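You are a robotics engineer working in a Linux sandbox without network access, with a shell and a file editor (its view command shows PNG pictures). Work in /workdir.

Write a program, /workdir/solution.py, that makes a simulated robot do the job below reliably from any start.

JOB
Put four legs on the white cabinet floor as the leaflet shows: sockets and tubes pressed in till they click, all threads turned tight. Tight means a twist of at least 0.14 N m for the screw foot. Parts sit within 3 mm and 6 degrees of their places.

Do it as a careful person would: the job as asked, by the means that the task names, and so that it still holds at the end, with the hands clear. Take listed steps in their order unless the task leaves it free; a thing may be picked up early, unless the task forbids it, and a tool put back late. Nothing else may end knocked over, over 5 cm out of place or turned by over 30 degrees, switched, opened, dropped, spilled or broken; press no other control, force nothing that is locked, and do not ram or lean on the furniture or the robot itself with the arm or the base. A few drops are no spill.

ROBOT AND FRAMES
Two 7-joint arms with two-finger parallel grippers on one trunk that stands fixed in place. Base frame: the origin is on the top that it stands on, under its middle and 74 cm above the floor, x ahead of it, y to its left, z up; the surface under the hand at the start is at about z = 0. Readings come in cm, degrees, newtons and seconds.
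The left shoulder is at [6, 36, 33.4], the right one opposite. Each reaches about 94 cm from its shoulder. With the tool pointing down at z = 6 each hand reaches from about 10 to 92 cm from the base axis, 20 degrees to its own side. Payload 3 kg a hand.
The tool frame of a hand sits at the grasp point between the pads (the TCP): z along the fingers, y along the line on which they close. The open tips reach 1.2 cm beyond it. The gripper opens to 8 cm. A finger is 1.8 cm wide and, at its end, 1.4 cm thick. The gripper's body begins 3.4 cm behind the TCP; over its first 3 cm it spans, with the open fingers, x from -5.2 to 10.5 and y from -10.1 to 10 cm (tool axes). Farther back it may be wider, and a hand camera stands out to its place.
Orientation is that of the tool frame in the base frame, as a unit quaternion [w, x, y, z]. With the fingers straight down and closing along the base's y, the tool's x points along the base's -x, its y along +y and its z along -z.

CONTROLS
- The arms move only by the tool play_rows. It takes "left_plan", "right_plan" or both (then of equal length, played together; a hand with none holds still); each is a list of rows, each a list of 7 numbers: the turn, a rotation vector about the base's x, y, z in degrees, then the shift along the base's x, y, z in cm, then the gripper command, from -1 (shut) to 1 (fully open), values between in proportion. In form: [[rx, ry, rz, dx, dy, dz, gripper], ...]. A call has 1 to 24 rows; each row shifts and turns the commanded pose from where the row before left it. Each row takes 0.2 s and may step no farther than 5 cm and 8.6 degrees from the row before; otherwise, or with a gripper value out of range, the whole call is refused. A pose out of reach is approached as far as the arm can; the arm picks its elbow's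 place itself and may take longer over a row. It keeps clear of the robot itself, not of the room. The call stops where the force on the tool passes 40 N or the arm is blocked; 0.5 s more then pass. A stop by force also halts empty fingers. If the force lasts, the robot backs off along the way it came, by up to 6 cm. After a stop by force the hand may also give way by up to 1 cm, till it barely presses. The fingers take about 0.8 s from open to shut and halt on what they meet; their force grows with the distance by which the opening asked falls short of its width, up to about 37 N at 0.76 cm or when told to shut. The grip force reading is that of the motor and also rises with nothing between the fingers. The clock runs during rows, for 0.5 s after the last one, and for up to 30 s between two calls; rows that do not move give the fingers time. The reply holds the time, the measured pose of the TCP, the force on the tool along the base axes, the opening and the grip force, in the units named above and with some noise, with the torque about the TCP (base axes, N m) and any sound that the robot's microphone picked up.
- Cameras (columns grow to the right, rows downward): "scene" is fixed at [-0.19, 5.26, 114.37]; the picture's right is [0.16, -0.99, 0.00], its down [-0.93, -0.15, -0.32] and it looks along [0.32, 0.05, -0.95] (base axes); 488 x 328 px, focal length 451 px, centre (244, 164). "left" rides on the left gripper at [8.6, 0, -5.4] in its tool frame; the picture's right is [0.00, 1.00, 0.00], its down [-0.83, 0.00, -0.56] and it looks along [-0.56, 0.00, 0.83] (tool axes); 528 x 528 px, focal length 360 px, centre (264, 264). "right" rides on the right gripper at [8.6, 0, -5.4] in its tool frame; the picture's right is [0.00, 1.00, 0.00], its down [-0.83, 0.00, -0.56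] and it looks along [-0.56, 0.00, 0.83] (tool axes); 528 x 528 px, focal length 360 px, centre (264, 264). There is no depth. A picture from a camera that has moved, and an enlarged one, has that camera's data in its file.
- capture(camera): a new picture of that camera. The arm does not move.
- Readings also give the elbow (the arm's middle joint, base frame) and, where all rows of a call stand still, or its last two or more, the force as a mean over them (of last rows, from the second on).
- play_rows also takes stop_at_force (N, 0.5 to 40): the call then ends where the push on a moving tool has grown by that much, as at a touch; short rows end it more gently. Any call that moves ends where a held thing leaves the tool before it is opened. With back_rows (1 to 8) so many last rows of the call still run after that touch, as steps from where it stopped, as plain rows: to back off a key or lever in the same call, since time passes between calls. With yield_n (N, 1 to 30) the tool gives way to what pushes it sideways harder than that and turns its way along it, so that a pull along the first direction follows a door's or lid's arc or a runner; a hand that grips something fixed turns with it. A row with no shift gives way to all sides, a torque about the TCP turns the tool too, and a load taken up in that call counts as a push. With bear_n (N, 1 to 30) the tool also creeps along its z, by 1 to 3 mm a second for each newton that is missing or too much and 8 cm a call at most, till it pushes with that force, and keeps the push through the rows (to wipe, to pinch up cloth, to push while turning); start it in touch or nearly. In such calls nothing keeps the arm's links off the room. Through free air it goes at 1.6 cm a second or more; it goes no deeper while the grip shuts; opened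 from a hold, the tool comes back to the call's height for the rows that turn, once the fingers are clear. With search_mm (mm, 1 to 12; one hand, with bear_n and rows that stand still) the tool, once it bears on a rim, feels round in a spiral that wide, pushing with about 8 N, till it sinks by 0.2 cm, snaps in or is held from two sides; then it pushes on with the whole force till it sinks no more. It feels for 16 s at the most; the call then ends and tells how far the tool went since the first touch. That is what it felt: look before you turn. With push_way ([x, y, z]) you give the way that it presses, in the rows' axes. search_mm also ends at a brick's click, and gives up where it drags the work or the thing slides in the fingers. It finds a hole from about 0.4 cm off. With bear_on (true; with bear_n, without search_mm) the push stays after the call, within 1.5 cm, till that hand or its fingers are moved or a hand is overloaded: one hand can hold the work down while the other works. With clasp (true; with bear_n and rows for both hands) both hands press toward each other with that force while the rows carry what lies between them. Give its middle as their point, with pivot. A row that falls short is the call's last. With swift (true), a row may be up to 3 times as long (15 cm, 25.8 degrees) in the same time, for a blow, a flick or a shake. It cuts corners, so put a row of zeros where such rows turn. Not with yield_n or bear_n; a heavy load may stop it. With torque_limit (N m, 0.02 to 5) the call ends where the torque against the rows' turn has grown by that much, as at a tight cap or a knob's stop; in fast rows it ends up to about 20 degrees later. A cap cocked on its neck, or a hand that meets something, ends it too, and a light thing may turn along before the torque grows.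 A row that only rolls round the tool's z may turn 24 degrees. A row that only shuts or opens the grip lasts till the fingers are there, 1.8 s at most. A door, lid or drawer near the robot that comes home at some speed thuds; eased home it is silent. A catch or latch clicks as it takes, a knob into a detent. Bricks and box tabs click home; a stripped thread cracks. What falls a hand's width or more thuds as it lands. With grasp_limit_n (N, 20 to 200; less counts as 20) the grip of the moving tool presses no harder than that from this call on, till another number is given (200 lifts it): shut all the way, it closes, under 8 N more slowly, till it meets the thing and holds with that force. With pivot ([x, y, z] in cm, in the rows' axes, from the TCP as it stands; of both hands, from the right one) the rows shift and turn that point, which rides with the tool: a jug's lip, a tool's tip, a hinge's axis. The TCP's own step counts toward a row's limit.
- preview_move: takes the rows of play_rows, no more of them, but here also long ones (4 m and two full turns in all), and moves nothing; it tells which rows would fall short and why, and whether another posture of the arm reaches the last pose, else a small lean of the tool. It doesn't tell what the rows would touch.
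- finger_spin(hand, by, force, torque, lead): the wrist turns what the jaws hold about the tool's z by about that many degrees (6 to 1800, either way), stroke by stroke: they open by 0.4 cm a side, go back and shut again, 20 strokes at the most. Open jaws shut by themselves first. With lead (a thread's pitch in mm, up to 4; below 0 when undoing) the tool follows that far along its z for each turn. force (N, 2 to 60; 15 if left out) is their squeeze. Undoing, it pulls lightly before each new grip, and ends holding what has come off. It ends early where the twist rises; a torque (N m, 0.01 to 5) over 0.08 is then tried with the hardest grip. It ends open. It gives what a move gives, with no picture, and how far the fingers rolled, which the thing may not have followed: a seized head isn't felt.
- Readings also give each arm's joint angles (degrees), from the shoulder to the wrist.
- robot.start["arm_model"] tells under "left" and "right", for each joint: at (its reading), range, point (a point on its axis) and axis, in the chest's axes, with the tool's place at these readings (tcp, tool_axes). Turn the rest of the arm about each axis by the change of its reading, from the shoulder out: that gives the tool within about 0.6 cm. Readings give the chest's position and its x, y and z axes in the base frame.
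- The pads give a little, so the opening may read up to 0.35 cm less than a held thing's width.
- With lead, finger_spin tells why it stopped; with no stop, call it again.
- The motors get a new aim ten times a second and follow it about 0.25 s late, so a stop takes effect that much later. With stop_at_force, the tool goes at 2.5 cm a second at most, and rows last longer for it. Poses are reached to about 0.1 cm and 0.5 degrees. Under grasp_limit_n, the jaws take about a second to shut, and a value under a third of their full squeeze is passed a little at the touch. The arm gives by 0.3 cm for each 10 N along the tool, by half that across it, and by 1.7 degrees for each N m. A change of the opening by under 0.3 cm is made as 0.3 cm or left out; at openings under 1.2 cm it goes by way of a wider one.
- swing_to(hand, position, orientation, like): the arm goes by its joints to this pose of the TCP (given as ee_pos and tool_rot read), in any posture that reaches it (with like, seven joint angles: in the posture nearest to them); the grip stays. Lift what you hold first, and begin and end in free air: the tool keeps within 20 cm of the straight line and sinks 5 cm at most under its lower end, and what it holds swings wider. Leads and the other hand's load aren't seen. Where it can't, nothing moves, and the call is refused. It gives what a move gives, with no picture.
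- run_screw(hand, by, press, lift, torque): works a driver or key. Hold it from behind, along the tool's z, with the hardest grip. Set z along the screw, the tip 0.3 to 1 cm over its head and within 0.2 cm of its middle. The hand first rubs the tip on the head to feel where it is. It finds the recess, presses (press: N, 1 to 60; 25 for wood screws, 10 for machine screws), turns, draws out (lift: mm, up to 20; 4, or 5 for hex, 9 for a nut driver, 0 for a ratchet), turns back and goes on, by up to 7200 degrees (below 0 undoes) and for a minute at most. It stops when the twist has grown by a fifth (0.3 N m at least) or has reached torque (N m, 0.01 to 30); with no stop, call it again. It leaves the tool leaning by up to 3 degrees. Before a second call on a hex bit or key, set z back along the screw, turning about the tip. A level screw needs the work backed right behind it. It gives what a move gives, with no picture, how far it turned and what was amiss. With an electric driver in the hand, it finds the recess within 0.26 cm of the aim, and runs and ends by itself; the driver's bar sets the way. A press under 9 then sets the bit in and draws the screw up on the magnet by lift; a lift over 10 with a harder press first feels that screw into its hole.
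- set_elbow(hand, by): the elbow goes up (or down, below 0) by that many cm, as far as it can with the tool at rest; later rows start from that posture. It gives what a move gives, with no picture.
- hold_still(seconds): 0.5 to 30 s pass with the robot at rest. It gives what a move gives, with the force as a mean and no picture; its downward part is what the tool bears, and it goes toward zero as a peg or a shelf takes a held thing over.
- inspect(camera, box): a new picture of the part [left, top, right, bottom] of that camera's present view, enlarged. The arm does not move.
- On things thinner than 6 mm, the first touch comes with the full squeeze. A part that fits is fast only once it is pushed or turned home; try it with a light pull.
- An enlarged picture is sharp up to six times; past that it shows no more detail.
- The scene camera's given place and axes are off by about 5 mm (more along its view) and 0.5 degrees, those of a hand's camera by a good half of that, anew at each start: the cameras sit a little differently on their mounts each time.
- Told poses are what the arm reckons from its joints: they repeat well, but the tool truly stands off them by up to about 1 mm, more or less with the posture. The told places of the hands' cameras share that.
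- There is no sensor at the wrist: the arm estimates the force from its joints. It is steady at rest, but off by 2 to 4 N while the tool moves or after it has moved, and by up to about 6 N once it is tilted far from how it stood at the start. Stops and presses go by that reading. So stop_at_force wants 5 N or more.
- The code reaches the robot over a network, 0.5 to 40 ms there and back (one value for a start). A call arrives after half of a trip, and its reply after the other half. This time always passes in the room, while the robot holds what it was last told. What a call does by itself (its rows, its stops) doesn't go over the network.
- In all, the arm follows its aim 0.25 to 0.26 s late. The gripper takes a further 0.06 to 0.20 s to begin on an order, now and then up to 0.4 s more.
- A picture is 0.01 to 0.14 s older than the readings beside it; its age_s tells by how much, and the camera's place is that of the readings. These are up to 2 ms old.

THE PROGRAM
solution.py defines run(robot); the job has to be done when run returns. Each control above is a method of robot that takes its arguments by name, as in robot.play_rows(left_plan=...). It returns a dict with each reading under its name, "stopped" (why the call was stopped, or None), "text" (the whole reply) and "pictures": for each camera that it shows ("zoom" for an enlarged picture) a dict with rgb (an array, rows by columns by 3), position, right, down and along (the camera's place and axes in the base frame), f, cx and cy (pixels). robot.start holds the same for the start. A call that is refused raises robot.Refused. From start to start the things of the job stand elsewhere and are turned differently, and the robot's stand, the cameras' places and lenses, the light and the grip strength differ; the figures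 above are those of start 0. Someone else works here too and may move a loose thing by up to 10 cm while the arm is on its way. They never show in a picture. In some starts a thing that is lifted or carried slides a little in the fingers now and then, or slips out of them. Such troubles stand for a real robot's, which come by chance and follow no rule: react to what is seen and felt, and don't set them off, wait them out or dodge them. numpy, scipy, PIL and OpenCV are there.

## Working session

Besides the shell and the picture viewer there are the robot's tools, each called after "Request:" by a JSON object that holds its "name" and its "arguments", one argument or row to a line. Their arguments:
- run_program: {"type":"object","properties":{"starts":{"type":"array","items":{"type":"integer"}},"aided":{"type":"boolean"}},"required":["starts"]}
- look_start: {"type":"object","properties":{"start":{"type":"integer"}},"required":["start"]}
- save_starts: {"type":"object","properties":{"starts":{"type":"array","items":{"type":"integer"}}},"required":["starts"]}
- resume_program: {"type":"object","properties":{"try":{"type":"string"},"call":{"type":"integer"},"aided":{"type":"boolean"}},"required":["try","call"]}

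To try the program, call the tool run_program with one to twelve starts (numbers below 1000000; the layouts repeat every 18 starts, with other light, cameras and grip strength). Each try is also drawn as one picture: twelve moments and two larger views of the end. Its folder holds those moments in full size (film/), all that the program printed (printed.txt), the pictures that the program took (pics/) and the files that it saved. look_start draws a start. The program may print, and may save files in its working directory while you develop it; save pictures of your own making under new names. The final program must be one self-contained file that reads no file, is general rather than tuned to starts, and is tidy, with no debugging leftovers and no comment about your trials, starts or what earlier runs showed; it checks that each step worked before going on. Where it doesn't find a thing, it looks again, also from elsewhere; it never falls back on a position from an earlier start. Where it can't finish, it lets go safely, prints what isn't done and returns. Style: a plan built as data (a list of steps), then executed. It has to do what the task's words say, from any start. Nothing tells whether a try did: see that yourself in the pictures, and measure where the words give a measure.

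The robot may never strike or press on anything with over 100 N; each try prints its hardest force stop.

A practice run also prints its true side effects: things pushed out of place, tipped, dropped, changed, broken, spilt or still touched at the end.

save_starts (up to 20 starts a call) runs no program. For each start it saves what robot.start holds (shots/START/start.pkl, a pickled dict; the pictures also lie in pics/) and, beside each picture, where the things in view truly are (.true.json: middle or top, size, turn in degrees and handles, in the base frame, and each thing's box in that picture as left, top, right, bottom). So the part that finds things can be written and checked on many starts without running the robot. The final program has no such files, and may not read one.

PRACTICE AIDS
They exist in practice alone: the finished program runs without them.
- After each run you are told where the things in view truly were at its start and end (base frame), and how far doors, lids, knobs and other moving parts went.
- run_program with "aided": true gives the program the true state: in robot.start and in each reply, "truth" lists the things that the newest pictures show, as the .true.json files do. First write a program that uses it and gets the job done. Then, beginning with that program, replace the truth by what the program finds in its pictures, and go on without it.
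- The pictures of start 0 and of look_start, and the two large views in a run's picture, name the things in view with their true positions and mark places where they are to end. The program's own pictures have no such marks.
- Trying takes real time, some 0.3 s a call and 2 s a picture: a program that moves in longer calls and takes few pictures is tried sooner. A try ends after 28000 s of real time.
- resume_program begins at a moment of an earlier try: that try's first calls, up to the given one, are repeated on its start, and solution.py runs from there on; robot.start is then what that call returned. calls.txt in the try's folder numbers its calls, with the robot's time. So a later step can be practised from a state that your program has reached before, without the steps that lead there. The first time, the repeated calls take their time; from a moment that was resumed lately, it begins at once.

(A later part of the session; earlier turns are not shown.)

```bash
cd /workdir && cat src/e*.py src/f*.py
```

```text
# --------------------------------------------------------------------------------------------
# Pictures
# --------------------------------------------------------------------------------------------

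LEVELS = 4096       # what is worked out from a picture is kept in whole numbers, to save memory


class View:
    """A picture from a hand's camera, with what of the robot stood before it."""

    def __init__(self, picture, arm, other):
        axes = np.array([picture[name] for name in ('right', 'down', 'along')], float).T
        self.arm, self.tool = arm, arm.tool
        self.told = pose(picture['position'], Rotation.from_matrix(axes).as_matrix())
        self.focal, self.centre = picture['f'], np.array([picture['cx'], picture['cy']]) - 0.5
        self.rgb = np.asarray(picture['rgb'], np.uint8)
        self.fingers = [solid.moved(arm.tool) for solid in finger_solids(arm.opening)]
        own = [values[Chain.LIMB] for values in arm.bulk(arm.joints)]
        self.links = [np.concatenate(pair) for pair in zip(own, other.bulk(other.joints))]
        self.bases = arm.base + other.base + CAMERA_POST
        self.colours = self.rating = self.filling = self.telling = None

    @property
    def pose(self):
        return self.told @ self.arm.camera_error

    @property
    def eye(self):
        return self.pose[:3, 3]

    def project(self, points):
        camera = self.pose
        local = (points - camera[:3, 3]) @ camera[:3, :3]
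        return self.centre + self.focal * local[..., :2] / np.maximum(local[..., 2:], 0.5)

    def rays(self, pixels):
        aside, ahead = (pixels - self.centre) / self.focal, np.ones_like(pixels[..., :1])
        return np.concatenate([aside, ahead], -1) @ self.pose[:3, :3].T

    def spots(self, height, step):
        """Where the rays through every so many pixels meet a level plane."""
        rows, columns = (np.arange((step - 1) / 2, size, step) for size in self.rgb.shape[:2])
        rays = self.rays(np.stack(np.meshgrid(columns, rows), -1))
        return self.eye + rays * (height - self.eye[2]) / np.minimum(rays[..., 2:], -1e-3)

    def shows(self, point, border=0):
        """Whether a point lies in the picture, with nothing of the robot before it."""
        pixel = self.project(point)
        return (np.all((pixel > border) & (pixel < self.rgb.shape[1::-1] - np.array(border)))
                and not self.blocked(point[None])[0])

    def blocked(self, points, solids=()):
        """Whether the robot or one of some solids stands before each point."""
        centres, radii = self.links
        along = unit(points - self.eye) @ (centres - self.eye).T
        in_line = np.sum((centres - self.eye) ** 2, 1) - along ** 2 < radii ** 2
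        nearer = (along > 0) & (along < length(points - self.eye)[:, None])
        return ((in_line & nearer).any(1)
                | hidden(points, self.eye, [*self.fingers, *self.bases, *solids]))

    def rate_pixels(self, floor, bench=TABLE, leaflet=()):
        """Rate each pixel: 1 on a part, -1 on what parts lie on, 0 where there is no telling.

        The parts are grey or black. Bench, board and holders are warm or green, though less
        so where sunlight bleaches them. On the white floor, a part is what is dark.
        """
        colours = cv2.GaussianBlur(self.rgb / np.float32(self.arm.white), (0, 0), 0.7)
        smooth = cv2.GaussianBlur(colours, (0, 0), 0.8)
        light = smooth.mean(2)
        red, green, blue = np.log(smooth + 0.045).transpose(2, 0, 1)
        warmth = red - blue + np.maximum(green - (red + blue) / 2, 0)
        rating = ((np.interp(light, [0.2, 0.55, 0.85, 1.1], [0.2, 0.11, 0, -0.04]) - warmth)
                  / np.interp(light, [0.2, 0.85], [0.1, 0.05]))
        level = (self.spots(FLOOR_HEIGHT, 1) - floor[:3, 3]) @ floor[:3, :2]
        on_floor = (np.abs(level) < FLOOR.half[:2]).all(2)
        rating[on_floor] = (0.68 - light[on_floor]) / 0.18
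        spots = self.spots(0, 4)
        points = spots.reshape(-1, 3)
        unclear = (bench.distance(points) > 0.01) | self.blocked(points, leaflet)
        unclear = cv2.dilate(unclear.reshape(spots.shape[:2]).astype(np.float32), np.ones((3, 3)))
        telling = 1 - cv2.resize(unclear, rating.shape[::-1])
        rating = np.clip(rating, -1, 1).astype(np.float32) * telling
        # Light from the ground tints a part's hollows, so dark gaps in a part count as filled.
        gap = np.ones((int(1.5 * self.focal / self.eye[2]) * 2 + 1,) * 2)
        closed = cv2.morphologyEx(cv2.medianBlur(rating, 3), cv2.MORPH_CLOSE, gap)
        filling = np.where((light < 0.33) & (red - green < 0.12), closed * telling, rating)
        self.colours, self.rating, self.filling, self.telling = (
            np.round(LEVELS * np.minimum(image, 7)).astype(np.int16)
            for image in (colours, rating, filling, telling))

    def blue_at(self, pixels):
        """How bright some pixels are in blue, on a log scale, and whether they tell anything."""
        return np.log(sample(self.colours, pixels)[..., 2] + 0.05), sample(self.telling, pixels)


def hidden(points, eye, solids):
    """Whether one of some solids stands between each point and an eye."""
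    result = np.zeros(len(points), bool)
    if len(points):
        middle = points.mean(0)
        way, offsets = eye - middle, np.array([solid.pose[:3, 3] for solid in solids]) - middle
        aside = offsets - np.clip(offsets @ way / (way @ way), 0, 1)[:, None] * way
        gaps = length(aside) - length([solid.half for solid in solids])
        for index in np.flatnonzero(gaps < length(points - middle).max()):
            result |= solids[index].blocks(points, eye)
    return result


def sample(image, pixels):
    """The values of an image between its pixels; outside it they are 0."""
    flat = pixels.reshape(-1, 2).astype(np.float32)
    grid = np.resize(flat, (len(flat) // 1024 + 1, 1024, 2))
    values = cv2.remap(image, grid, None, cv2.INTER_LINEAR).astype(np.float32)
    values /= LEVELS if image.dtype == np.int16 else 1
    channels = image.shape[2:]
    return values.reshape(-1, *channels)[:len(flat)].reshape(pixels.shape[:-1] + channels)


def level_grid(xs, ys, height, spacing):
    return np.stack(np.meshgrid(np.arange(*xs, spacing), np.arange(*ys, spacing), [height],
                                indexing='ij'), -1)[:, :, 0]


# --------------------------------------------------------------------------------------------
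# Finding the floor, and how the cameras sit on the hands
# --------------------------------------------------------------------------------------------

def find_floor(view):
    """The floor's pose from the pattern of dark holes in a white face, or None."""
    grid = level_grid(*view.eye[:2, None] + [-40, 40], FLOOR_HEIGHT, 0.2)
    flat = sample(view.rgb, view.project(grid))[..., 2]
    around = cv2.morphologyEx(flat, cv2.MORPH_CLOSE, np.ones((9, 9)))
    dark = (flat < 0.6 * around) & (around > 0.5 * np.percentile(flat, 90))
    _, _, stats, middles = cv2.connectedComponentsWithStats(dark.astype(np.uint8))
    round_enough = (stats[:, 2:4].max(1) <= 7) & (stats[:, 4] >= 7)
    spots = grid[0, 0] + 0.2 * np.pad(middles[round_enough, ::-1], ((0, 0), (0, 1)))
    best, most = None, 5
    for first, second in zip(*np.nonzero(np.abs(cdist(spots, spots) - 23) < 0.7)):
        across = spots[second] - spots[first]
        rotation = frame_from(np.cross(across, UP), across)
        for hole in HOLES[HOLES[:, 1] < 0] if rotation[0, 0] > 0 else ():
            floor = pose(spots[first] - rotation @ hole, rotation)
            count = np.sum(cdist(place_points(floor, HOLES), spots).min(1) < 0.6)
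            if count > most:
                best, most = floor, count
    return best


def find_holes(view, floor, reach):
    """Those holes that a view shows plainly near where they are expected, and their pixels."""
    patch = level_grid(*[(-0.7 - reach, 0.71 + reach)] * 2, 0, 0.05)
    holes, pixels = [], []
    for hole in HOLES:
        grid = place_points(floor, hole + patch)
        flat = sample(view.rgb, view.project(grid))[..., 2]
        white = np.percentile(flat, 65) + 1
        darkness = np.clip((0.8 - flat / white) / 0.3, 0, 1)
        _, labels, stats, _ = cv2.connectedComponentsWithStats((darkness > 0).astype(np.uint8))
        for label, (left, top, width, height, area) in enumerate(stats):
            inside = 0 < left < len(flat) - width and 0 < top < len(flat) - height
            size = area * 0.05 ** 2 / (np.pi * HOLE_RADIUS ** 2)
            if label and inside and 0.7 < size < 1.9 and abs(width - height) < 4 and white > 60:
                weights = darkness * (labels == label)
                holes.append(hole)
                pixels.append(view.project(np.tensordot(weights, grid, 2) / weights.sum()))
                break
    return np.reshape(holes, (-1, 3)), np.reshape(pixels, (-1, 2))


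def calibrate(views, floor):
    """Fit the floor's pose and the cameras' errors to the holes; give the pose and the misfit."""
    arms = list(dict.fromkeys(view.arm for view in views))
    doubt = np.tile([0.3] * 3 + [np.radians(0.35)] * 3, len(arms))

    def misfit(values):
        for arm, six in zip(arms, values[3:].reshape(-1, 6)):
            arm.camera_error = nudge(six)
        fitted = floor @ nudge(np.array([*values[:2], 0, 0, 0, values[2]]))
        return fitted, np.concatenate([(view.project(place_points(fitted, holes)) - pixels).ravel()
                                       for view, (holes, pixels) in zip(views, seen)])

    def weighed(values):
        return np.append(misfit(values)[1] / 0.6, values[3:] / doubt)

    for reach in (0.9, 0.4):
        seen = [find_holes(view, floor, reach) for view in views]
        floor, errors = misfit(least_squares(weighed, np.zeros(3 + len(doubt)), loss='soft_l1').x)
    return floor, errors


def white_of(views, floor):
    """The colour that the floor's face has in some views."""
    points = place_points(floor, level_grid((-12, 12.1), (-15, 15.1), 0, 3).reshape(-1, 3))
    colours = np.concatenate([sample(view.rgb, view.project(points))[~view.blocked(points)]
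                              for view in views])
    return np.median(colours[colours.min(1) > 0], axis=0)


# --------------------------------------------------------------------------------------------
# Finding the leaflet and the edges of the bench
# --------------------------------------------------------------------------------------------

def find_leaflet(views, floor):
    """The leaflet's solids, from where the border of its near side stands out brightest."""
    sheet = LEAFLET.solids[0]
    foot = np.array([(0, y, -1) for y in np.linspace(-0.9, 0.9, 10)])
    ends = np.array([(0, y, z) for y in (-1, 1) for z in np.linspace(-0.9, 0, 6)])
    border = place_points(sheet.pose, np.concatenate([foot, ends]) * sheet.half)
    outward = np.concatenate([np.tile(-X, (len(foot), 1)), ends * Y])
    best = floor @ pose((BOARD.high[0] + 16, 0, -FLOOR_HEIGHT))
    for step, counts in ((1.5, (5, 16, 8)), (0.4, (4, 4, 4))):
        x, y, yaw = combine(*[np.arange(-count, count + 1) * step for count in counts])
        tried = best @ pose(np.stack([x, y, 0 * x], 1), turn(UP, 2 * yaw))
        lines = place_points(tried[:, None], np.array([border - step * outward,
                                                       border + step * outward]))
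        score = 0
        for view in views:
            blue, telling = view.blue_at(view.project(lines))
            rise = np.clip(blue[:, 0] - blue[:, 1], -0.5, 1)
            score = score + np.sum(rise * (telling > 0.5).all(1), axis=1)
        best = tried[np.argmax(score)]
    return [solid.moved(best) for solid in LEAFLET.solids]


def find_bench(views, floor):
    """The bench top: it ends where, beyond the board, its warm colour first gives way.

    Shade blurs that change, so each edge is put at the sharpest rise in blue close by.
    """
    grid = level_grid((-80, 80), (-80, 80), -FLOOR_HEIGHT, 0.5)
    places, totals, spans = grid[:, 0, 0], 0, []
    for view in views:
        pixels = view.project(place_points(floor, grid))
        blue, telling = view.blue_at(pixels)
        totals = totals + np.dstack([sample(view.rating, pixels), blue * telling, telling])
    for axis in (0, 1):
        along = np.abs(places) < BOARD.half[1 - axis] + 8
        rating, blue, count = np.compress(along, totals, 1 - axis).sum(1 - axis).T
        broad, sharp = (np.convolve(values / (count + 10), np.repeat([1, 0, -1], [n, 1, n]), 'same')
                        for values, n in ((rating, 5), (rating / 2 + blue, 2)))
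        for way, board_end in ((-1, BOARD.low[axis]), (1, BOARD.high[axis])):
            rise = way * broad * (way * (places - board_end) > 3)
            rough = places[rise >= 0.6 * rise.max()][::way][0]
            spans.append(places[np.argmax(way * sharp * (np.abs(places - rough) < 5))])
    return box(spans[:2], spans[2:], (-50, -FLOOR_HEIGHT)).moved(floor)


# --------------------------------------------------------------------------------------------
# Finding the parts
# --------------------------------------------------------------------------------------------

VOXEL = 0.5
LOOSE_DOUBT = np.array([1.0, 1.0, 1.0, 0.25, 0.25, 0.25])   # cm and radians


def visible_edges(kind, eye):
    """Points on the edges that an eye can see, each with its edge's direction and its outside."""
    found = []
    for points, normals in kind.edges:
        facing = np.sum((eye - points) * normals, axis=2)
        for level, way in ((-1, 1), (0, -1))[:len(points)]:
            end_on = way * (eye[2] - points[level, 0, 2]) > 0
            seen = end_on | (facing[level] > 0) & (len(points) > 1)
            ring, out = points[level, seen], normals[level, seen]
            found.append((ring, np.cross(UP, out), out + way * UP))
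        grazed = facing[0] * np.roll(facing[0], -1) < 0
        for first in np.flatnonzero(grazed) if len(points) > 2 else ():
            pair = [first, (first + 1) % facing.shape[1]]
            shares = np.abs(facing[0, pair[::-1]]) / np.abs(facing[0, pair]).sum()
            line, out = shares @ points[1:-1, pair], shares @ normals[1:-1, pair]
            found.append((line, np.tile(UP, (len(line), 1)), out))
    points, along, outside = (np.concatenate(column) for column in zip(*found))
    seen = ~hidden(points, eye, kind.solids + kind.ribs)
    if kind.bore and eye[2] > (top := kind.mouths[0][1]):
        at_top = points + (eye - points) * (top - points[:, 2:]) / (eye[2] - points[:, 2:])
        seen |= length([points[:, :2], at_top[:, :2]]).max(0) < kind.bore + 0.01
    return points[seen], along[seen], outside[seen]


class Outline:
    """The edges of a part as one view should show them."""

    def __init__(self, part, view, occluders):
        self.view = view
        eye = (view.eye - part.middle) @ part.pose[:3, :3]
        points, along, outside = visible_edges(part.kind, eye)
        across = unit(np.cross(along, points - eye))
        across *= np.sign(np.sum(across * outside, 1, keepdims=True))
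        placed = place_points(part.pose, points)
        pixels = view.project(placed)
        seen = (np.all((pixels > 3) & (pixels < np.array(view.rgb.shape[1::-1]) - 4), axis=1)
                & ~view.blocked(placed, occluders))
        self.points, self.across = points[seen], across[seen]
        self.lengths = EDGE_SPACING * length(np.cross(along, unit(points - eye)))[seen]
        beyond = eye + 2 * (self.points + 0.15 * self.across - eye)
        self.outer = ~hidden(beyond, eye, part.kind.solids)
        self.scale = view.focal / length(eye)       # pixels to a cm

    def match(self, where, reach):
        """Seek each edge across its direction.

        The answer holds the normal of the plane through the eye and the edge that was found,
        how plain that edge is, how far off it lies, and whether it parts a part from ground.
        """
        view, points = self.view, place_points(where, self.points)
        across = self.across @ where[:3, :3].T
        pixels = view.project(points)
        ways = unit(view.project(points + 0.05 * across) - pixels)
        pixel = max(1.0, self.scale / 25)
        count = int(np.ceil(2 * max(reach * self.scale / pixel, 1.5))) + 1
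        offsets = pixel / 2 * np.arange(-count - 3, count + 4)
        lines = pixels[:, None] + offsets[:, None] * ways[:, None]
        colours, rating = sample(view.colours, lines), sample(view.rating, lines)
        contrast = (length(colours[:, 4:-2] - colours[:, 2:-4])
                    / np.sqrt(colours[:, 3:-3].mean(2) + 0.03))
        parting = np.clip((rating[:, :-6] - rating[:, 6:]) / 2, 0, 1) * self.outer[:, None]
        strength = (np.minimum(contrast, 0.3) + 0.3 * contrast) * (0.3 + parting) + 0.08 * parting
        offsets = offsets[3:-3]
        peaks = (strength[:, 1:-1] >= strength[:, :-2]) & (strength[:, 1:-1] > strength[:, 2:])
        liked = peaks * strength[:, 1:-1] * np.exp(-(offsets[1:-1] / offsets[-1]) ** 2)
        best, rows = np.argmax(liked, axis=1) + 1, np.arange(len(points))
        before, top, after = (strength[rows, best + step] for step in (-1, 0, 1))
        lean = np.clip((after - before) / (2 * top - before - after + 1e-6), -1, 1)
        found = offsets[best] + pixel / 4 * lean
        edge = pixels + found[:, None] * ways
        planes = unit(np.cross(view.rays(edge), view.rays(edge + ways[:, ::-1] * [1, -1])))
        plain = np.clip(top / 0.1 - 0.15, 0, 1) * peaks[rows, best - 1]
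        return planes, plain * np.where(self.outer, 1, 0.5), found / self.scale, parting[rows, best]


def fit(part, views, occluders, doubt=LOOSE_DOUBT, axes=np.eye(3), reaches=(0.8, 0.4, 0.2),
        by_colour=1.0):
    """The pose that lays a part's edges on those in the views, and how well it does (0 to 1).

    The doubt tells how far the present pose may be off, along and about the given axes. A round
    part keeps its turn about its own axis. The colour of the ground counts by the given share.
    """
    fitted, change = Part(part.kind, part.pose), np.zeros(6)
    occluders = [solid for solid in occluders if solid.distance(part.middle) < 14]
    for reach in reaches:
        outlines = [Outline(fitted, view, occluders) for view in views]
        outlines = [outline for outline in outlines if len(outline.points) > 10]
        if not outlines:
            return part.pose, 0.0
        for _ in range(3):
            spin = np.append(np.zeros(3), 1000 * part.kind.round * fitted.pose[:3, 2] @ axes)
            rows, gaps = [np.diag(1 / doubt), [spin]], [change / doubt, [0]]
            for outline in outlines:
                planes, plain, off, _ = outline.match(fitted.pose, reach)
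                points = place_points(fitted.pose, outline.points)
                noise = np.hypot(1 / outline.scale, 0.04)
                weights = np.sqrt(plain / 4 / (1 + (off / max(noise, reach / 3)) ** 2)) / noise
                levers = np.cross(points - fitted.middle, planes)
                rows.append(weights[:, None] * np.concatenate([planes @ axes, levers @ axes], 1))
                gaps.append(weights * np.sum(planes * (points - outline.view.eye), 1))
            step = -np.linalg.lstsq(np.concatenate(rows), np.concatenate(gaps))[0]
            change += step
            turned = Rotation.from_rotvec(axes @ step[3:]).as_matrix() @ fitted.pose[:3, :3]
            fitted.pose = pose(fitted.middle + axes @ step[:3], turned)
    return fitted.pose, agreement(fitted.pose, outlines, by_colour)


def agreement(where, outlines, by_colour):
    """The share of a part's outer edge that the views bear out, with a bonus for inner edges."""
    support = total = 0
    for outline in outlines:
        _, plain, off, parting = outline.match(where, 0.2)
        pixels = outline.view.project(place_points(where, outline.points - 0.3 * outline.across))
        telling, inside = (sample(image, pixels) * by_colour
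                           for image in (outline.view.telling, outline.view.filling))
        found = plain * np.exp(-(off / np.hypot(1.3 / outline.scale, 0.08)) ** 2)
        unclear = outline.outer * (by_colour - telling)
        weights = outline.scale * outline.lengths * (1 - 0.7 * unclear)
        outer = found * (1 - 0.6 * telling * (1 - parting)) + np.minimum(inside, 0) / 2
        support += weights @ np.where(outline.outer, outer, found - 0.06)
        total += weights @ outline.outer
    return support / (total + 30)


def unrest(part, furniture):
    """How far a part is from lying on something: afloat, or sunk into the bench or the board."""
    bulk = np.concatenate([solid.rims(1.0) for solid in part.kind.solids[:2]])
    afloat = clearance([TABLE, *furniture], place_points(part.pose, part.kind.points)).min()
    sunk = -clearance([TABLE, *furniture[:2]], place_points(part.pose, bulk)).min()
    return max(afloat, sunk)


def grounded(part):
    """A part's pose, put right down on the bench or the board if it all but lies there.

    On the board the holders may bear it up a little, as they do with an upright part.
    """
    lowest = place_points(part.pose, part.kind.points)[:, 2].min()
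    for level, doubt in ((0, 0.7), (BOARD_HEIGHT, 0.25 if tilt_of(part.pose) > 10 else 0)):
        if abs(lowest - level) < doubt:
            return shifted(part.pose, (level - lowest) * UP)
    return part.pose


def resting_rotations(kind, tilt):
    """The ways in which a part may be turned while it lies at some tilt, flat or propped up."""
    yaws = turn(UP, np.arange(0.0, 360, 15))
    if tilt % 180 == 0:
        return yaws[:1 if kind.round else 12] @ turn(X, tilt)
    spins = [0.0] if kind.round or tilt > 45 else [0.0, 60.0, 120.0]
    return (yaws[:, None] @ turn(X, tilt) @ turn(UP, spins)).reshape(-1, 3, 3)


def footprint(kind, rotation):
    """Voxels that a part fills, as many beside it that it leaves free, and its middle's height."""
    solids = [solid.moved(pose(rotation=rotation)) for solid in kind.solids]
    lowest = (kind.points @ rotation[2]).min()
    steps = np.array(list(itertools.product(range(-11, 12), range(-11, 12), range(1, 17))))
    gaps = clearance(solids, steps * VOXEL + lowest * UP, reach=2).reshape(23, 23, 16)
    nearest, level = gaps.min(2).ravel(), gaps.argmin(2).ravel()
    columns = steps.reshape(-1, 16, 3)[np.arange(len(level)), level]
    filled = steps[np.abs(gaps.ravel() + 0.1) < 0.22]
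    free = columns[np.abs(nearest - 0.75) < 0.25]
    return [rows[np.linspace(0, len(rows) - 1, 48).astype(int)] for rows in (filled, free)], -lowest


@functools.cache
def footprints(kind):
    """For each way of resting: its tilt, rotation, voxels, and the height of the part's middle."""
    rows = [(tilt, rotation, *footprint(kind, rotation))
            for tilt in kind.rests for rotation in resting_rotations(kind, tilt)]
    return [np.array(column) for column in zip(*rows)]


def carve(views, grid):
    """How surely each voxel is filled (-1 to 1): what two views look past is empty.

    Where many views tell, the most doubtful one is left out, for glare may mislead it.
    """
    lowest = np.ones((3,) + grid.shape[:-1], np.float32)
    count = np.zeros(grid.shape[:-1], np.float32)
    for view in views:
        pixels = view.project(grid)
        telling = sample(view.telling, pixels)
        rating = sample(view.filling, pixels) + 1 - telling
        lowest = np.minimum(lowest, [rating, *np.maximum(rating, lowest[:2])])
        count += telling
    surely = np.select([count > 4.5, count > 2.5], [lowest[1:].mean(0), lowest[:2].mean(0)],
                       lowest[0])
    return np.minimum(surely, np.clip(count - 0.9, -0.3, 1))


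def guesses(views, xs, ys):
    """Rough poses of parts that would fill what the views leave uncarved, the likeliest first."""
    rim = np.array([-11, 11]) * VOXEL
    plan = level_grid(xs + rim, ys + rim, 0, VOXEL).astype(np.float32)
    grid = plan[:, :, None] + (np.arange(24)[:, None] * VOXEL * UP).astype(np.float32)
    filled = np.concatenate([carve(views, slab) for slab in np.array_split(grid, 16)])
    solid_enough = cv2.blur(filled, (3, 3))[..., 2:14].max(2) > 0.3
    seeds = np.argwhere(solid_enough[11:-11, 11:-11]) + 11
    levels = np.round(np.array([0, BOARD_HEIGHT, FLOOR_HEIGHT]) / VOXEL).astype(int)
    seeds = np.array([(*seed, level) for seed in seeds for level in levels], int).reshape(-1, 3)
    strides = np.array(filled.strides) // filled.itemsize
    places, starts, found = grid[tuple(seeds.T)], (seeds @ strides)[:, None, None], []
    for kind in KINDS if len(seeds) else ():
        tilts, rotations, voxels, heights = footprints(kind)
        scores = np.array([filled.ravel()[starts + shape @ strides].mean(2) @ [0.6, -0.4]
                           for shape in voxels])
        while (best := scores.max()) > 0.35:
            near = length((places - places[np.argmax(scores.max(0))])[:, :2]) < 3
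            for tilt in np.repeat(kind.rests, 2):
                running = scores * np.outer(tilts == tilt, near)
                shape, seed = np.unravel_index(np.argmax(running), scores.shape)
                if tilts[shape] == tilt and near[seed] and scores[shape, seed] > best - 0.35:
                    where = pose(places[seed] + heights[shape] * UP, rotations[shape])
                    found.append(Part(kind, where, quality=scores[shape, seed]))
                scores[np.ix_((tilts == tilt) & alike(kind, rotations, rotations[shape]), near)] = 0
            scores[:, near] = 0
    return unbeaten(found, by=0.35, within=3.5)


def unbeaten(parts, by, within):
    """Those of some rival guesses that have no far better one close by."""
    return [part for part in parts if not any(
        other.quality > part.quality + by and length(other.middle - part.middle) < within
        for other in parts)]


def alike(kind, rotations, other, within=33):
    """Whether a part looks much the same when turned in these ways as in another."""
    long_side = angle_between(rotations[..., 0], other[:, 0])
    return ((angle_between(rotations[..., 2], other[:, 2]) < within)
            & (kind.round | (np.minimum(long_side, 180 - long_side) < within)))


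def overlap(part, other):
    """Whether two parts claim the same room, other than by standing one in the other."""
    apart = np.abs(part.middle - other.middle)
    if apart.max() > 10 or other.fitted and apart[:2].max() < 0.7 and apart[2] > 3:
        return False
    return any(clearance(two.solids(), place_points(one.pose, one.kind.points * 0.6)).min() < 0
               for one, two in ((part, other), (other, part)))


def find_parts(views, xs, ys, furniture, known=(), expected=()):
    """The parts that the views show within a rectangle, apart from some that are known."""
    occluders = furniture + [solid for part in known for solid in part.solids()]

    def refine(part, **options):
        showing = sorted((view for view in views if view.shows(part.middle)),
                         key=lambda view: length(view.eye - part.middle))
        part.pose, quality = fit(part, showing[:4], occluders, **options)
        part.quality = quality - 0.3 * max(0, unrest(part, occluders) - 0.3)

    rough = guesses(views, xs, ys) + [Part(part.kind, part.pose) for part in expected]
    rough = [part for part in rough if all(length(part.middle - one.middle) >= 2 for one in known)]
    for part in rough:
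        refine(part, reaches=(0.8,))
    rough = unbeaten(rough, by=0.3, within=3)
    for part in rough:
        refine(part, reaches=(0.5, 0.25))
    found = []
    for part in sorted(rough, key=lambda part: -part.quality):
        if part.quality > 0.25 and not any(overlap(part, other) for other in [*found, *known]):
            found.append(part)
    return found
```

```bash
cd /workdir && cat src/g*.py src/h*.py
```

```text
# --------------------------------------------------------------------------------------------
# Choosing how to take a part and how to put it down
# --------------------------------------------------------------------------------------------

STAND_OFF = 7.0     # the hand comes and goes along its fingers from this far
LIFT = 7.0
SHOVE = 7.0
LET_GO = 1.6        # how much wider than a part the fingers open to let it go
LEAST_ROOM, AMPLE_ROOM = 0.15, 0.8
SPINS = np.arange(0.0, 360, 15)


@dataclass
class Grasp:
    """One way for an arm to take a part."""
    arm: Arm
    part: Part
    tool: np.ndarray        # the tool's pose in the part's frame as the fingers shut
    hold: np.ndarray        # the part's pose in the tool frame once they have shut
    width: float
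    opening: float
    posture: np.ndarray     # the joints at the stand-off
    cost: float
    fitting: bool           # the part can go straight to its place; else it is laid down anew
    stroke: np.ndarray = None   # if the fingers are shut, the shift by which they shove the part


def backed_off(tools, distance):
    return shifted(tools, -distance * tools[..., :3, 2])


def hand_room(solids, tools, openings):
    """Room round the fingers at each tool pose; the palm is to keep further off than they."""
    room, openings = np.zeros(len(tools)), np.broadcast_to(openings, len(tools))
    for batch in np.array_split(np.arange(len(tools)), len(tools) // 2000 + 1):
        fingers = place_points(tools[batch], finger_points(openings[batch]))
        room[batch] = clearance(solids, fingers, reach=2).min(-1)
        free = batch[room[batch] > 0]
        palm = clearance(solids, place_points(tools[free], PALM), reach=3).min(-1)
        room[free] = np.minimum(room[free], palm / 1.5 - 0.2)
    return room


def slant_cost(directions):
    return (angle_between(directions, -UP) / 55) ** 2


def approach_cost(solids, tools, openings):
    """A cost for coming in to each tool pose at a slant or through a tight gap."""
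    openings, room = np.broadcast_to(openings, len(tools)), np.full(len(tools), AMPLE_ROOM)
    for back, spare in ((0, 0), (1.2, 0), (2.6, 0), (4.5, 0), (STAND_OFF, 0.7)):
        free = room > LEAST_ROOM
        gaps = hand_room(solids, backed_off(tools[free], back), openings[free])
        room[free] = np.minimum(room[free], gaps - spare)
    cost = 6 * (AMPLE_ROOM - room) ** 2 + slant_cost(tools[:, :3, 2])
    return np.where(room > LEAST_ROOM, cost, np.inf)


def repeat_cost(space, tools):
    """A cost for tool poses that have been tried in vain before."""
    return sum(3 * (np.linalg.norm((tools - miss)[:, :3] * [4, 0, 4, 1], axis=(1, 2)) < 2.5)
               for miss in space.misses)


@functools.cache
def grips_on(kind):
    """Tool poses in a part's frame that put the pads on either side of its axis, or on its ends.

    With each come the hold that it gives, its width and cost, and a number that it shares
    with the grips that give the same hold. Where there is no room to reach well past the axis,
    the ends of the pads will do.
    """
    found = []
    for (width, x, z, cost), (short, extra), pitch in itertools.product(
            kind.grips, ((0, 0), (0.5, 1.5), (0.9, 5)), np.arange(-165.0, 181, 15)):
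        if short and not 40 < abs(pitch) < 140:
            continue
        rotations = tool_rotation(SPINS, pitch)
        tools = pose((x, 0, z) - (PAD_MIDDLE + short) * rotations[..., 2], rotations)
        first = len(found)
        for tool in tools[hand_room(kind.solids + kind.ribs, tools, width + 0.3) > 0.1]:
            hold = np.linalg.inv(tools[0] if kind.round else tool)
            found.append((tool, hold, width, cost + extra, first if kind.round else len(found)))
    for (width, z, radius), roll in itertools.product(kind.pinches, (90.0, -90.0)):
        rotations = tool_rotation(SPINS, 0.0, roll)
        tools = pose(z * UP - (PAD_MIDDLE + radius) * rotations[..., 2], rotations)
        for tool in tools[hand_room(kind.solids + kind.ribs, tools, width + 0.3) > 0.1]:
            found.append((tool, np.linalg.inv(tool), width, 3, len(found)))
    return [np.array(column) for column in zip(*found)]


def spun_level(part):
    """A round part's pose, turned about its own axis till its y lies level."""
    axis = part.pose[:3, 2]
    return pose(part.middle, frame_from(axis, X if abs(axis[2]) > 0.98 else UP)[:, [1, 2, 0]])


def homes(space, kind, leg):
    """The poses in which a part sits right in a leg."""
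    return space.floor @ pose(leg + kind.seat * UP, turn(UP, SPINS if kind.round else [0.0, 180.0]))


def open_spots(space, arm, part):
    """A few level spots with room round them, well in from the bench's edges, and their costs."""
    board = space.furniture[1]
    spots = level_grid((15, 80), (-70, 70), -3, 3).reshape(-1, 3)
    from_edge, inland = board.distance(spots), -space.bench.distance(spots - 20 * UP)
    spots[:, 2] = np.where(from_edge < 0, BOARD_HEIGHT, 0)
    others = [solid for solid in space.obstacles(but=part) if solid not in (TABLE, board)]
    room = clearance(others, spots + UP, reach=12)
    reach = length((spots - arm.chain.shoulder)[:, :2])
    costs = (np.abs(reach - 52) / 15 + (12 - room) / 4 + np.maximum(0, 8 - from_edge) / 8
             + length(spots - part.middle) / 80 + space.random.random(len(spots)) / 3)
    costs[(np.abs(from_edge) < 4.5) | (room < 5.5) | (inland < 10)] = np.inf
    chosen = []
    while len(chosen) < 3 and np.isfinite(costs.min()):
        chosen.append((spots[np.argmin(costs)], costs.min()))
        costs[length(spots - chosen[-1][0]) < 8] = np.inf
    return chosen


def resting_places(space, arm, part):
    """Poses for laying a part down in the open, and their costs.

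    It is best laid as nearly upright as may be, with room for a hand beyond its top. Once it
    lies in the open, laying it down no more upright than it was gains little.
    """
    kind, poses, costs = part.kind, [], []
    for (spot, cost), tilt in itertools.product(open_spots(space, arm, part), kind.rests):
        in_vain = 8 * part.layings * (tilt > tilt_of(part.pose) - 15)
        for yaw, way in itertools.product(SPINS[::2], (1, -1) if tilt % 180 else (1,)):
            rotation = turn(UP, yaw) @ turn(Y if kind.round else X, way * tilt)
            poses.append(pose(spot - (kind.points @ rotation[2]).min() * UP, rotation))
            costs.append(cost + tilt / 30 + in_vain)
    poses = np.reshape(poses, (-1, 4, 4))
    beyond = poses[:, :3, 3] + 14 * (poses[:, :3, 2] + UP)
    return poses, costs + (12 - clearance(space.obstacles(but=part), beyond, reach=12)) / 4


def plan_release(space, arm, part, hold, width, targets, costs=0.0):
    """The best way to bring a held part down onto one of some poses and to draw back from it.

    The answer is the cost, that pose, and the joints for waiting above it; or None.
    """
    tools = targets @ np.linalg.inv(hold)
    steep = tools[:, 2, 2] < 0.1
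    costs = np.broadcast_to(costs, len(tools))[steep]
    targets, tools, solids = targets[steep], tools[steep], space.obstacles(but=part)
    costs = costs + approach_cost(solids, tools, width + LET_GO)
    above = shifted(tools, (part.kind.entry + 3.5) * UP)
    free = np.isfinite(costs)
    free[free] = hand_room(solids, above[free], width) > 1
    found = space.best_posture(arm, above[free], costs[free],
                               [tools[free], backed_off(tools[free], STAND_OFF)])
    return found and (found[0], targets[free][found[1]], found[2][0])


def release_estimate(kind, holds, targets, costs):
    """For each hold, about what it costs to put the part down with the palm above the ground."""
    costs = np.broadcast_to(costs, len(targets))
    order = np.argsort(costs)
    order = order[np.unique(np.round(targets[order, 2, :3], 2) + 0.0, axis=0, return_index=True)[1]]
    tools = pose(rotation=targets[order, None, :3, :3]) @ np.linalg.inv(holds)
    ground = (targets[order, 2, :3] @ kind.points.T).min(1)
    heights = (tools[..., 2, :3] @ PALM[::2].T).min(-1) + tools[..., 2, 3] - ground[:, None]
    total = slant_cost(tools[..., :3, 2]) + costs[order, None]
    return total.min(0, where=(heights > 0.5) & (tools[..., 2, 2] < 0.1), initial=np.inf)


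def plan_grasp(space, arm, part, targets, target_costs=0.0, skews=(0,), fitting=True):
    """The best grasp by which an arm can take a part and bring it to one of some poses, or None.

    A skewed grasp meets a lying tube askew and lets the fingers turn it square as they shut.
    For fitting, the fingers have to be clear of the end that goes in.
    """
    if part.kind.round:
        part.pose = spun_level(part)
    grips, holds, widths, costs, rows = grips_on(part.kind)
    onward = release_estimate(part.kind, holds, targets, target_costs)
    usable = np.isfinite(onward) & (grips[:, :3, 2] @ part.pose[2, :3] < -0.2)
    if fitting:
        usable &= (widths == part.kind.grips[0][0]) & (costs < 5)
    which, skew, spare = combine(np.flatnonzero(usable), skews, [2.2, 1.0])
    tools, angle = part.pose @ grips[which], np.radians(np.abs(skew))
    tools[:, :3, :3] = turn(UP, skew) @ tools[:, :3, :3]
    openings = np.minimum((widths[which] + 1.8 * np.sin(angle)) / np.cos(angle) + spare, 8)
    total = (costs[which] + onward[which] + np.abs(skew) / 10
             + approach_cost(space.obstacles(), tools, openings) + repeat_cost(space, tools))
    free = np.isfinite(total)
    lifted = shifted(tools[free], LIFT / 2 * UP)
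    room = hand_room(space.obstacles(but=part), lifted, widths[which[free]])
    total[free] += np.where(room > 0.3, 0, np.inf)
    best, tried = None, 0
    while tried < (4 if best else 24) and np.isfinite(total).any():
        tried += 1
        free = np.argsort(total)[:min(120, np.isfinite(total).sum())]
        found = space.best_posture(arm, backed_off(tools[free], STAND_OFF), total[free],
                                   [tools[free], shifted(tools[free], LIFT * UP)])
        if not found:
            total[free] = np.inf
            continue
        index = free[found[1]]
        grip = which[index]
        total[rows[which] == rows[grip]] = np.inf
        release = plan_release(space, arm, part, holds[grip], widths[grip], targets, target_costs)
        cost = found[0] - onward[grip] + release[0] if release else np.inf
        if cost < (best.cost if best else np.inf):
            best = Grasp(arm, part, np.linalg.inv(part.pose) @ tools[index], holds[grip],
                         widths[grip], openings[index], found[2][0], cost, fitting)
    return best


def ways_into_the_open(space, part):
    """Level directions in which a part can slide to more room, their costs, and the ground's z."""
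    points = place_points(part.pose, np.concatenate(
        [part.kind.points * [1, 1, share] for share in (1, 0.3, -0.3)]))
    ground, ways = points[:, 2].min(), turn(UP, SPINS) @ X
    others = [solid for solid in space.obstacles(but=part) if solid.high[2] > ground + 0.5]
    strokes = ways * np.linspace(0, SHOVE, 8)[:, None, None]
    gaps = clearance(others, points + strokes[:, :, None]).min(2)
    ends = part.middle + strokes[[0, -1]]
    before, after = clearance(others, ends, reach=5) + clearance(others, ends + 10 * UP, reach=14)
    rolls_off = np.maximum(0, 5 + space.bench.distance(part.middle + 25 * ways - 20 * UP))
    good = (gaps.min(0) > np.minimum(gaps[0], 0) - 0.15) & (after > before)
    return ways[good], (14 - after / 2 + rolls_off / 2)[good], ground


def plan_shove(space, arm, part):
    """The best way for an arm to push a part into the open with its fingers shut, or None."""
    ways, costs, ground = ways_into_the_open(space, part)
    if not len(ways):
        return None
    which, aside, height, yaw, pitch = combine(
        np.argsort(costs)[:10], (-2.5, 0, 2.5), (1.7, 2.6, 3.4), SPINS[::2], (-20.0, 0, 25, 45, 60))
    ways, tips = ways[which], finger_points(0.0)[::2]
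    tools = pose(part.middle * [1, 1, 0] + aside[:, None] * np.cross(UP, ways) - 9 * ways
                 + (ground + height)[:, None] * UP, tool_rotation(yaw, pitch))
    for _ in range(6):
        gaps = clearance(part.solids(), place_points(tools, tips)).min(1)
        tools = shifted(tools, (gaps[:, None] - 0.4) * ways)
    meets = clearance(part.solids(), place_points(shifted(tools, 2 * ways), tips)).min(1) < -0.35
    tools, strokes = tools[meets], SHOVE * ways[meets]
    total = ((costs[which] + np.abs(aside) / 2)[meets]
             + approach_cost(space.obstacles(), tools, 0.0) + repeat_cost(space, tools))
    for share in (0.15, 0.35, 0.65, 1):
        free = np.isfinite(total)
        under_way = shifted(tools, share * strokes)[free]
        total[free] += approach_cost(space.obstacles(but=part), under_way, 0.0) / 4
    free = np.argsort(total)[:min(400, np.isfinite(total).sum())]
    tools, strokes, ends = tools[free], strokes[free], shifted(tools, strokes)[free]
    found = space.best_posture(arm, backed_off(tools, STAND_OFF), total[free],
                               [tools, ends, backed_off(ends, STAND_OFF)])
    return found and Grasp(arm, part, np.linalg.inv(part.pose) @ tools[found[1]], None, 0.0, 0.0,
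                           found[2][0], found[0], False, strokes[found[1]])


# --------------------------------------------------------------------------------------------
# Looking
# --------------------------------------------------------------------------------------------

# Eyes and what they look at, from the middle of the floor, for the left half of the bench.
SURVEY = np.array([[(18, 10, 47), (20, 12, -3)], [(16, 28, 47), (20, 44, -3)],
                   [(22, 38, 47), (28, 48, -3)], [(0, 26, 42), (2, 34, -3)],
                   [(-10, 28, 47), (-14, 44, -3)], [(-10, 10, 47), (-14, 12, -3)]], float)
# Eyes near the floor with the hand rolled this way and that: they tell how a camera sits.
SIGHTINGS = [((-4, 0, 26), (60, 90, 120)), ((-4, 0, 26), (240, 270, 300)),
             ((-12, 8, 24), (0, 30, 150, 180, 210, 330))]
LOOKOUTS = np.array([(36, 10, 50), (40, -8, 52), (32, 26, 52), (54, 10, 52), (28, 0, 56)], float)
ROUND_ABOUT = np.concatenate([np.zeros((1, 3)), np.eye(3), -np.eye(3)])
CLOSE_RANGE = 24.0
# Doubts of a load's pose, along and about its axis, the jaws' line and the line across both.
HELD_DOUBT = np.array([0.1, 0.1, 0.1, 0.04, 0.02, 0.012])
SLID_DOUBT = np.array([0.4, 0.1, 0.4, 0.15, 0.08, 0.012])
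STANDING_DOUBT = np.array([0.15, 0.15, 0.6, 0.04, 0.04, 0.04])
BORNE_OUT = 0.3             # the least quality of a fit that is trusted


def take_view(space, arm):
    arm.call('hold_still', seconds=0.5)
    view = View(arm.robot.capture(camera=arm.name)['pictures'][arm.name], arm, space.other(arm))
    if arm.white is not None:
        view.rate_pixels(space.floor, space.bench, space.leaflet)
    return view


def view_from(space, arm, eye, target, **options):
    """A list with a view from about some place; it is empty if the arm cannot reach there."""
    eyes, costs = eye + 4 * ROUND_ABOUT, 1.5 * ROUND_ABOUT.any(1)
    return [take_view(space, arm)] if space.aim_camera(arm, eyes, target, costs, **options) else []


def sweep(space, arm, spread=0.0):
    """Views of the arm's half of the bench, each from up to some cm off its usual place."""
    views = []
    for eye, target in place_points(space.floor, SURVEY * [1, arm.chain.side, 1]):
        views += view_from(space, arm, eye + space.random.uniform(-spread, spread, 3), target)
    return views


def seek_floor(space, arm):
    for eye in LOOKOUTS:
        for view in view_from(space, arm, eye, eye * [1, 1, 0]):
            floor = find_floor(view)
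            if floor is not None:
                return floor
    raise Setback('the cabinet floor was not found')


def take_bearings(space):
    """Find the floor, the leaflet, the bench and the parts, and how the cameras sit."""
    left = space.arms[0]
    centres, radii = left.bulk(left.joints)
    space.screen = screen_at(max(left.chain.shoulder[1] + 20, (centres[:, 1] + radii).max() + 2))
    space.furniture = [box((12, 100), (-90, 90), (0, 28))]      # whatever may stand there
    for arm in space.arms:
        arm.move(shifted(arm.tool, max(0, 42 - arm.tool[2, 3]) * UP))
    space.floor = seek_floor(space, left)
    space.furniture = [box(xs, (-90, 90), (-9, top)).moved(space.floor)
                       for xs, top in (((-22, 70), 9), ((BOARD.high[0], 70), 25))]
    views, middle = [], space.floor[:3, 3]
    for arm in space.arms:
        views += sweep(space, arm)
        for eye, rolls in SIGHTINGS:
            eye = middle + np.multiply(eye, [1, arm.chain.side, 1])
            views += view_from(space, arm, eye, middle, rolls=np.array(rolls, float))
    space.floor, errors = calibrate(views, space.floor)
    if len(errors) < 60 or np.median(np.abs(errors)) > 1:
        raise Setback('the holes of the cabinet floor were not seen well enough')
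    for arm in space.arms:
        arm.white = white_of([view for view in views if view.arm is arm], space.floor)
    rate(views, space)
    space.leaflet = find_leaflet(views, space.floor)
    rate(views, space)
    space.bench = find_bench(views, space.floor)
    rate(views, space)
    space.screen = screen_at(space.bench.high[1] + 5.5)
    fixtures = [FLOOR, BOARD, *HOLDERS, *BRACKETS]
    space.furniture = [solid.moved(space.floor) for solid in fixtures] + space.leaflet
    if not take_stock(space, views):
        survey(space)


def rate(views, space):
    for view in views:
        view.rate_pixels(space.floor, space.bench, space.leaflet)


def note_parts(space, views):
    """Replace what is known of the loose parts by what some views of the bench show.

    The answer tells whether the whole kit is accounted for.
    """
    fitted = [part for part in space.parts if part.fitted]
    xs, ys, _ = np.transpose([space.bench.low, space.bench.high])
    space.parts = fitted + find_parts(views, xs, ys, space.furniture, fitted, space.loose())
    return all(sum(part.kind is kind for part in space.parts) >= len(LEGS) for kind in KINDS)


def take_stock(space, views):
    """Note the parts; if the kit does not add up, look closely at the least certain ones too."""
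    if note_parts(space, views):
        return True
    doubtful = sorted((part for part in space.loose() if part.quality < 2 * BORNE_OUT),
                      key=lambda part: part.quality)
    for part in doubtful[:2]:
        with contextlib.suppress(Setback):
            views = views + look_closely(space, space.arm_by(part.middle), part)
    return bool(doubtful) and note_parts(space, views)


def survey(space):
    """Look over the whole bench anew, and again from elsewhere while a part is missing."""
    for spread in (3, 7, 9):
        arms = sorted(space.arms, key=lambda arm: -np.abs(arm.joints - PARKED).max())
        if take_stock(space, [view for arm in arms for view in sweep(space, arm, spread)]):
            break


def views_round(space, arm, part, elevations):
    """Close views of a part from ever new sides, looking down at one of some angles."""
    around = turn(UP, np.arange(0.0, 360, 30))
    sides = (around[:, None] @ turn(Y, -np.array(elevations, float)) @ X).reshape(-1, 3)
    lines = part.middle + sides[:, None] * np.linspace(4, CLOSE_RANGE, 11)[:, None]
    costs = 3 * (3 - clearance(space.obstacles(but=part), lines, reach=3).min(1))
    while space.aim_camera(arm, lines[:, -1], part.middle, costs):
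        view = take_view(space, arm)
        yield view
        costs = costs + np.maximum(0, 45 - angle_between(sides, view.eye - part.middle)) / 4
    raise Setback(f'the {part.kind.name} lies where it cannot be looked at')


def look_closely(space, arm, part):
    """Two views of a part from different sides."""
    return list(itertools.islice(views_round(space, arm, part, (52, 70)), 2))


def is_gone(space, part, view):
    """Whether a view shows bare ground where a part is thought to lie."""
    core = place_points(part.pose, part.kind.points / 2)
    filling = sample(view.filling, view.project(core)) * ~view.blocked(core, space.things(but=part))
    return filling.mean() < -0.5


def recognise(space, part, views):
    """Correct what is known of a part and its neighbours by close views.

    The answer tells whether the part lies much as was thought.
    """
    near = [one for one in space.loose() if length(one.middle - part.middle) < 17]
    for one in near:
        if is_gone(space, one, views[-1]):
            raise Setback(f'a {one.kind.name} no longer lies where it was seen')
    others = [one for one in space.parts if one is not part]
    found = find_parts(views, *part.middle[:2, None] + [-3, 3], space.furniture, others, [part])
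    seen = next((one for one in found if length(one.middle - part.middle) < 4), None)
    if not seen or BORNE_OUT > fit(seen, views[-1:], space.things(but=part), reaches=(0.4, 0.2),
                                   by_colour=0.5)[1]:
        raise Setback(f'the {part.kind.name} was not recognised from close by')
    same = (seen.kind is part.kind and length(seen.middle - part.middle) < 0.7
            and alike(part.kind, seen.pose[:3, :3], part.pose[:3, :3], within=12))
    if not same:
        part.kind, part.pose = seen.kind, seen.pose
    for one in near:
        where, quality = fit(one, views, space.things(but=one), reaches=(0.5, 0.3, 0.2))
        if one is part or quality > BORNE_OUT + 0.15:
            one.pose, one.quality = where, quality
            one.pose = grounded(one)
    return same


def slid_poses(kind, where, axes):
    """Poses that a load may have slid or rolled to between the pads."""
    spins = [0.0] if kind.round else [0.0, 25, -25, 50, -50]
    slides, pivots = (0, -0.9, 0.9), (0.0, -14, 14)
    for along, across, pivot, spin in itertools.product(slides, slides, pivots, spins):
        yield pose(where[:3, 3] + axes @ [along, 0, across],
                   turn(axes[:, 1], pivot) @ where[:3, :3] @ turn(UP, spin))


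def look_at_load(space, arm):
    """Correct the hold by a picture, for a part may have slid or turned between the pads.

    The answer tells by how much the part's ends stand off where they were thought to be.
    """
    view, part, occluders = take_view(space, arm), arm.load, space.things()
    arm.check_load()
    axes = arm.tool[:3, :3] @ frame_from(arm.gripped[:3, 2] * [1, 0, 1] + 1e-3 * X, Y)

    def best_fits(starts, doubt, reaches):
        fits = [fit(Part(part.kind, start), [view], occluders, doubt, axes, reaches, by_colour=0)
                for start in starts]
        return sorted(fits, key=lambda found: -found[1])

    starts = shifted(arm.tool @ arm.gripped, 0.18 * ROUND_ABOUT @ axes.T)
    where, quality = best_fits(starts, HELD_DOUBT, (0.25, 0.2))[0]
    slid = False
    if quality < 0.9:
        rough = best_fits(slid_poses(part.kind, where, axes), SLID_DOUBT, (0.7,))
        rival = best_fits([start for start, _ in rough[:8]], SLID_DOUBT, (0.4, 0.2))[0]
        if slid := rival[1] > quality + 0.15:
            where, quality = rival
    if quality < BORNE_OUT:
        raise Setback(f'the {part.kind.name} was not recognised in the fingers')
    # The jaws centre what they hold, and short of a slide the grasp tells as much as the picture.
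    shift, rotation = difference(arm.gripped, np.linalg.inv(arm.tool) @ where)
    share = 1 if slid else 0.6
    turned = Rotation.from_rotvec(share * rotation, degrees=True).as_matrix() @ arm.gripped[:3, :3]
    hold = pose(arm.gripped[:3, 3] + share * shift * [1, 0, 1], turned)
    moved = length(place_points(hold - arm.hold, part.kind.points)).max()
    part.pose, arm.hold, arm.gripped = arm.tool @ hold, hold, hold if slid else arm.gripped
    return moved
```

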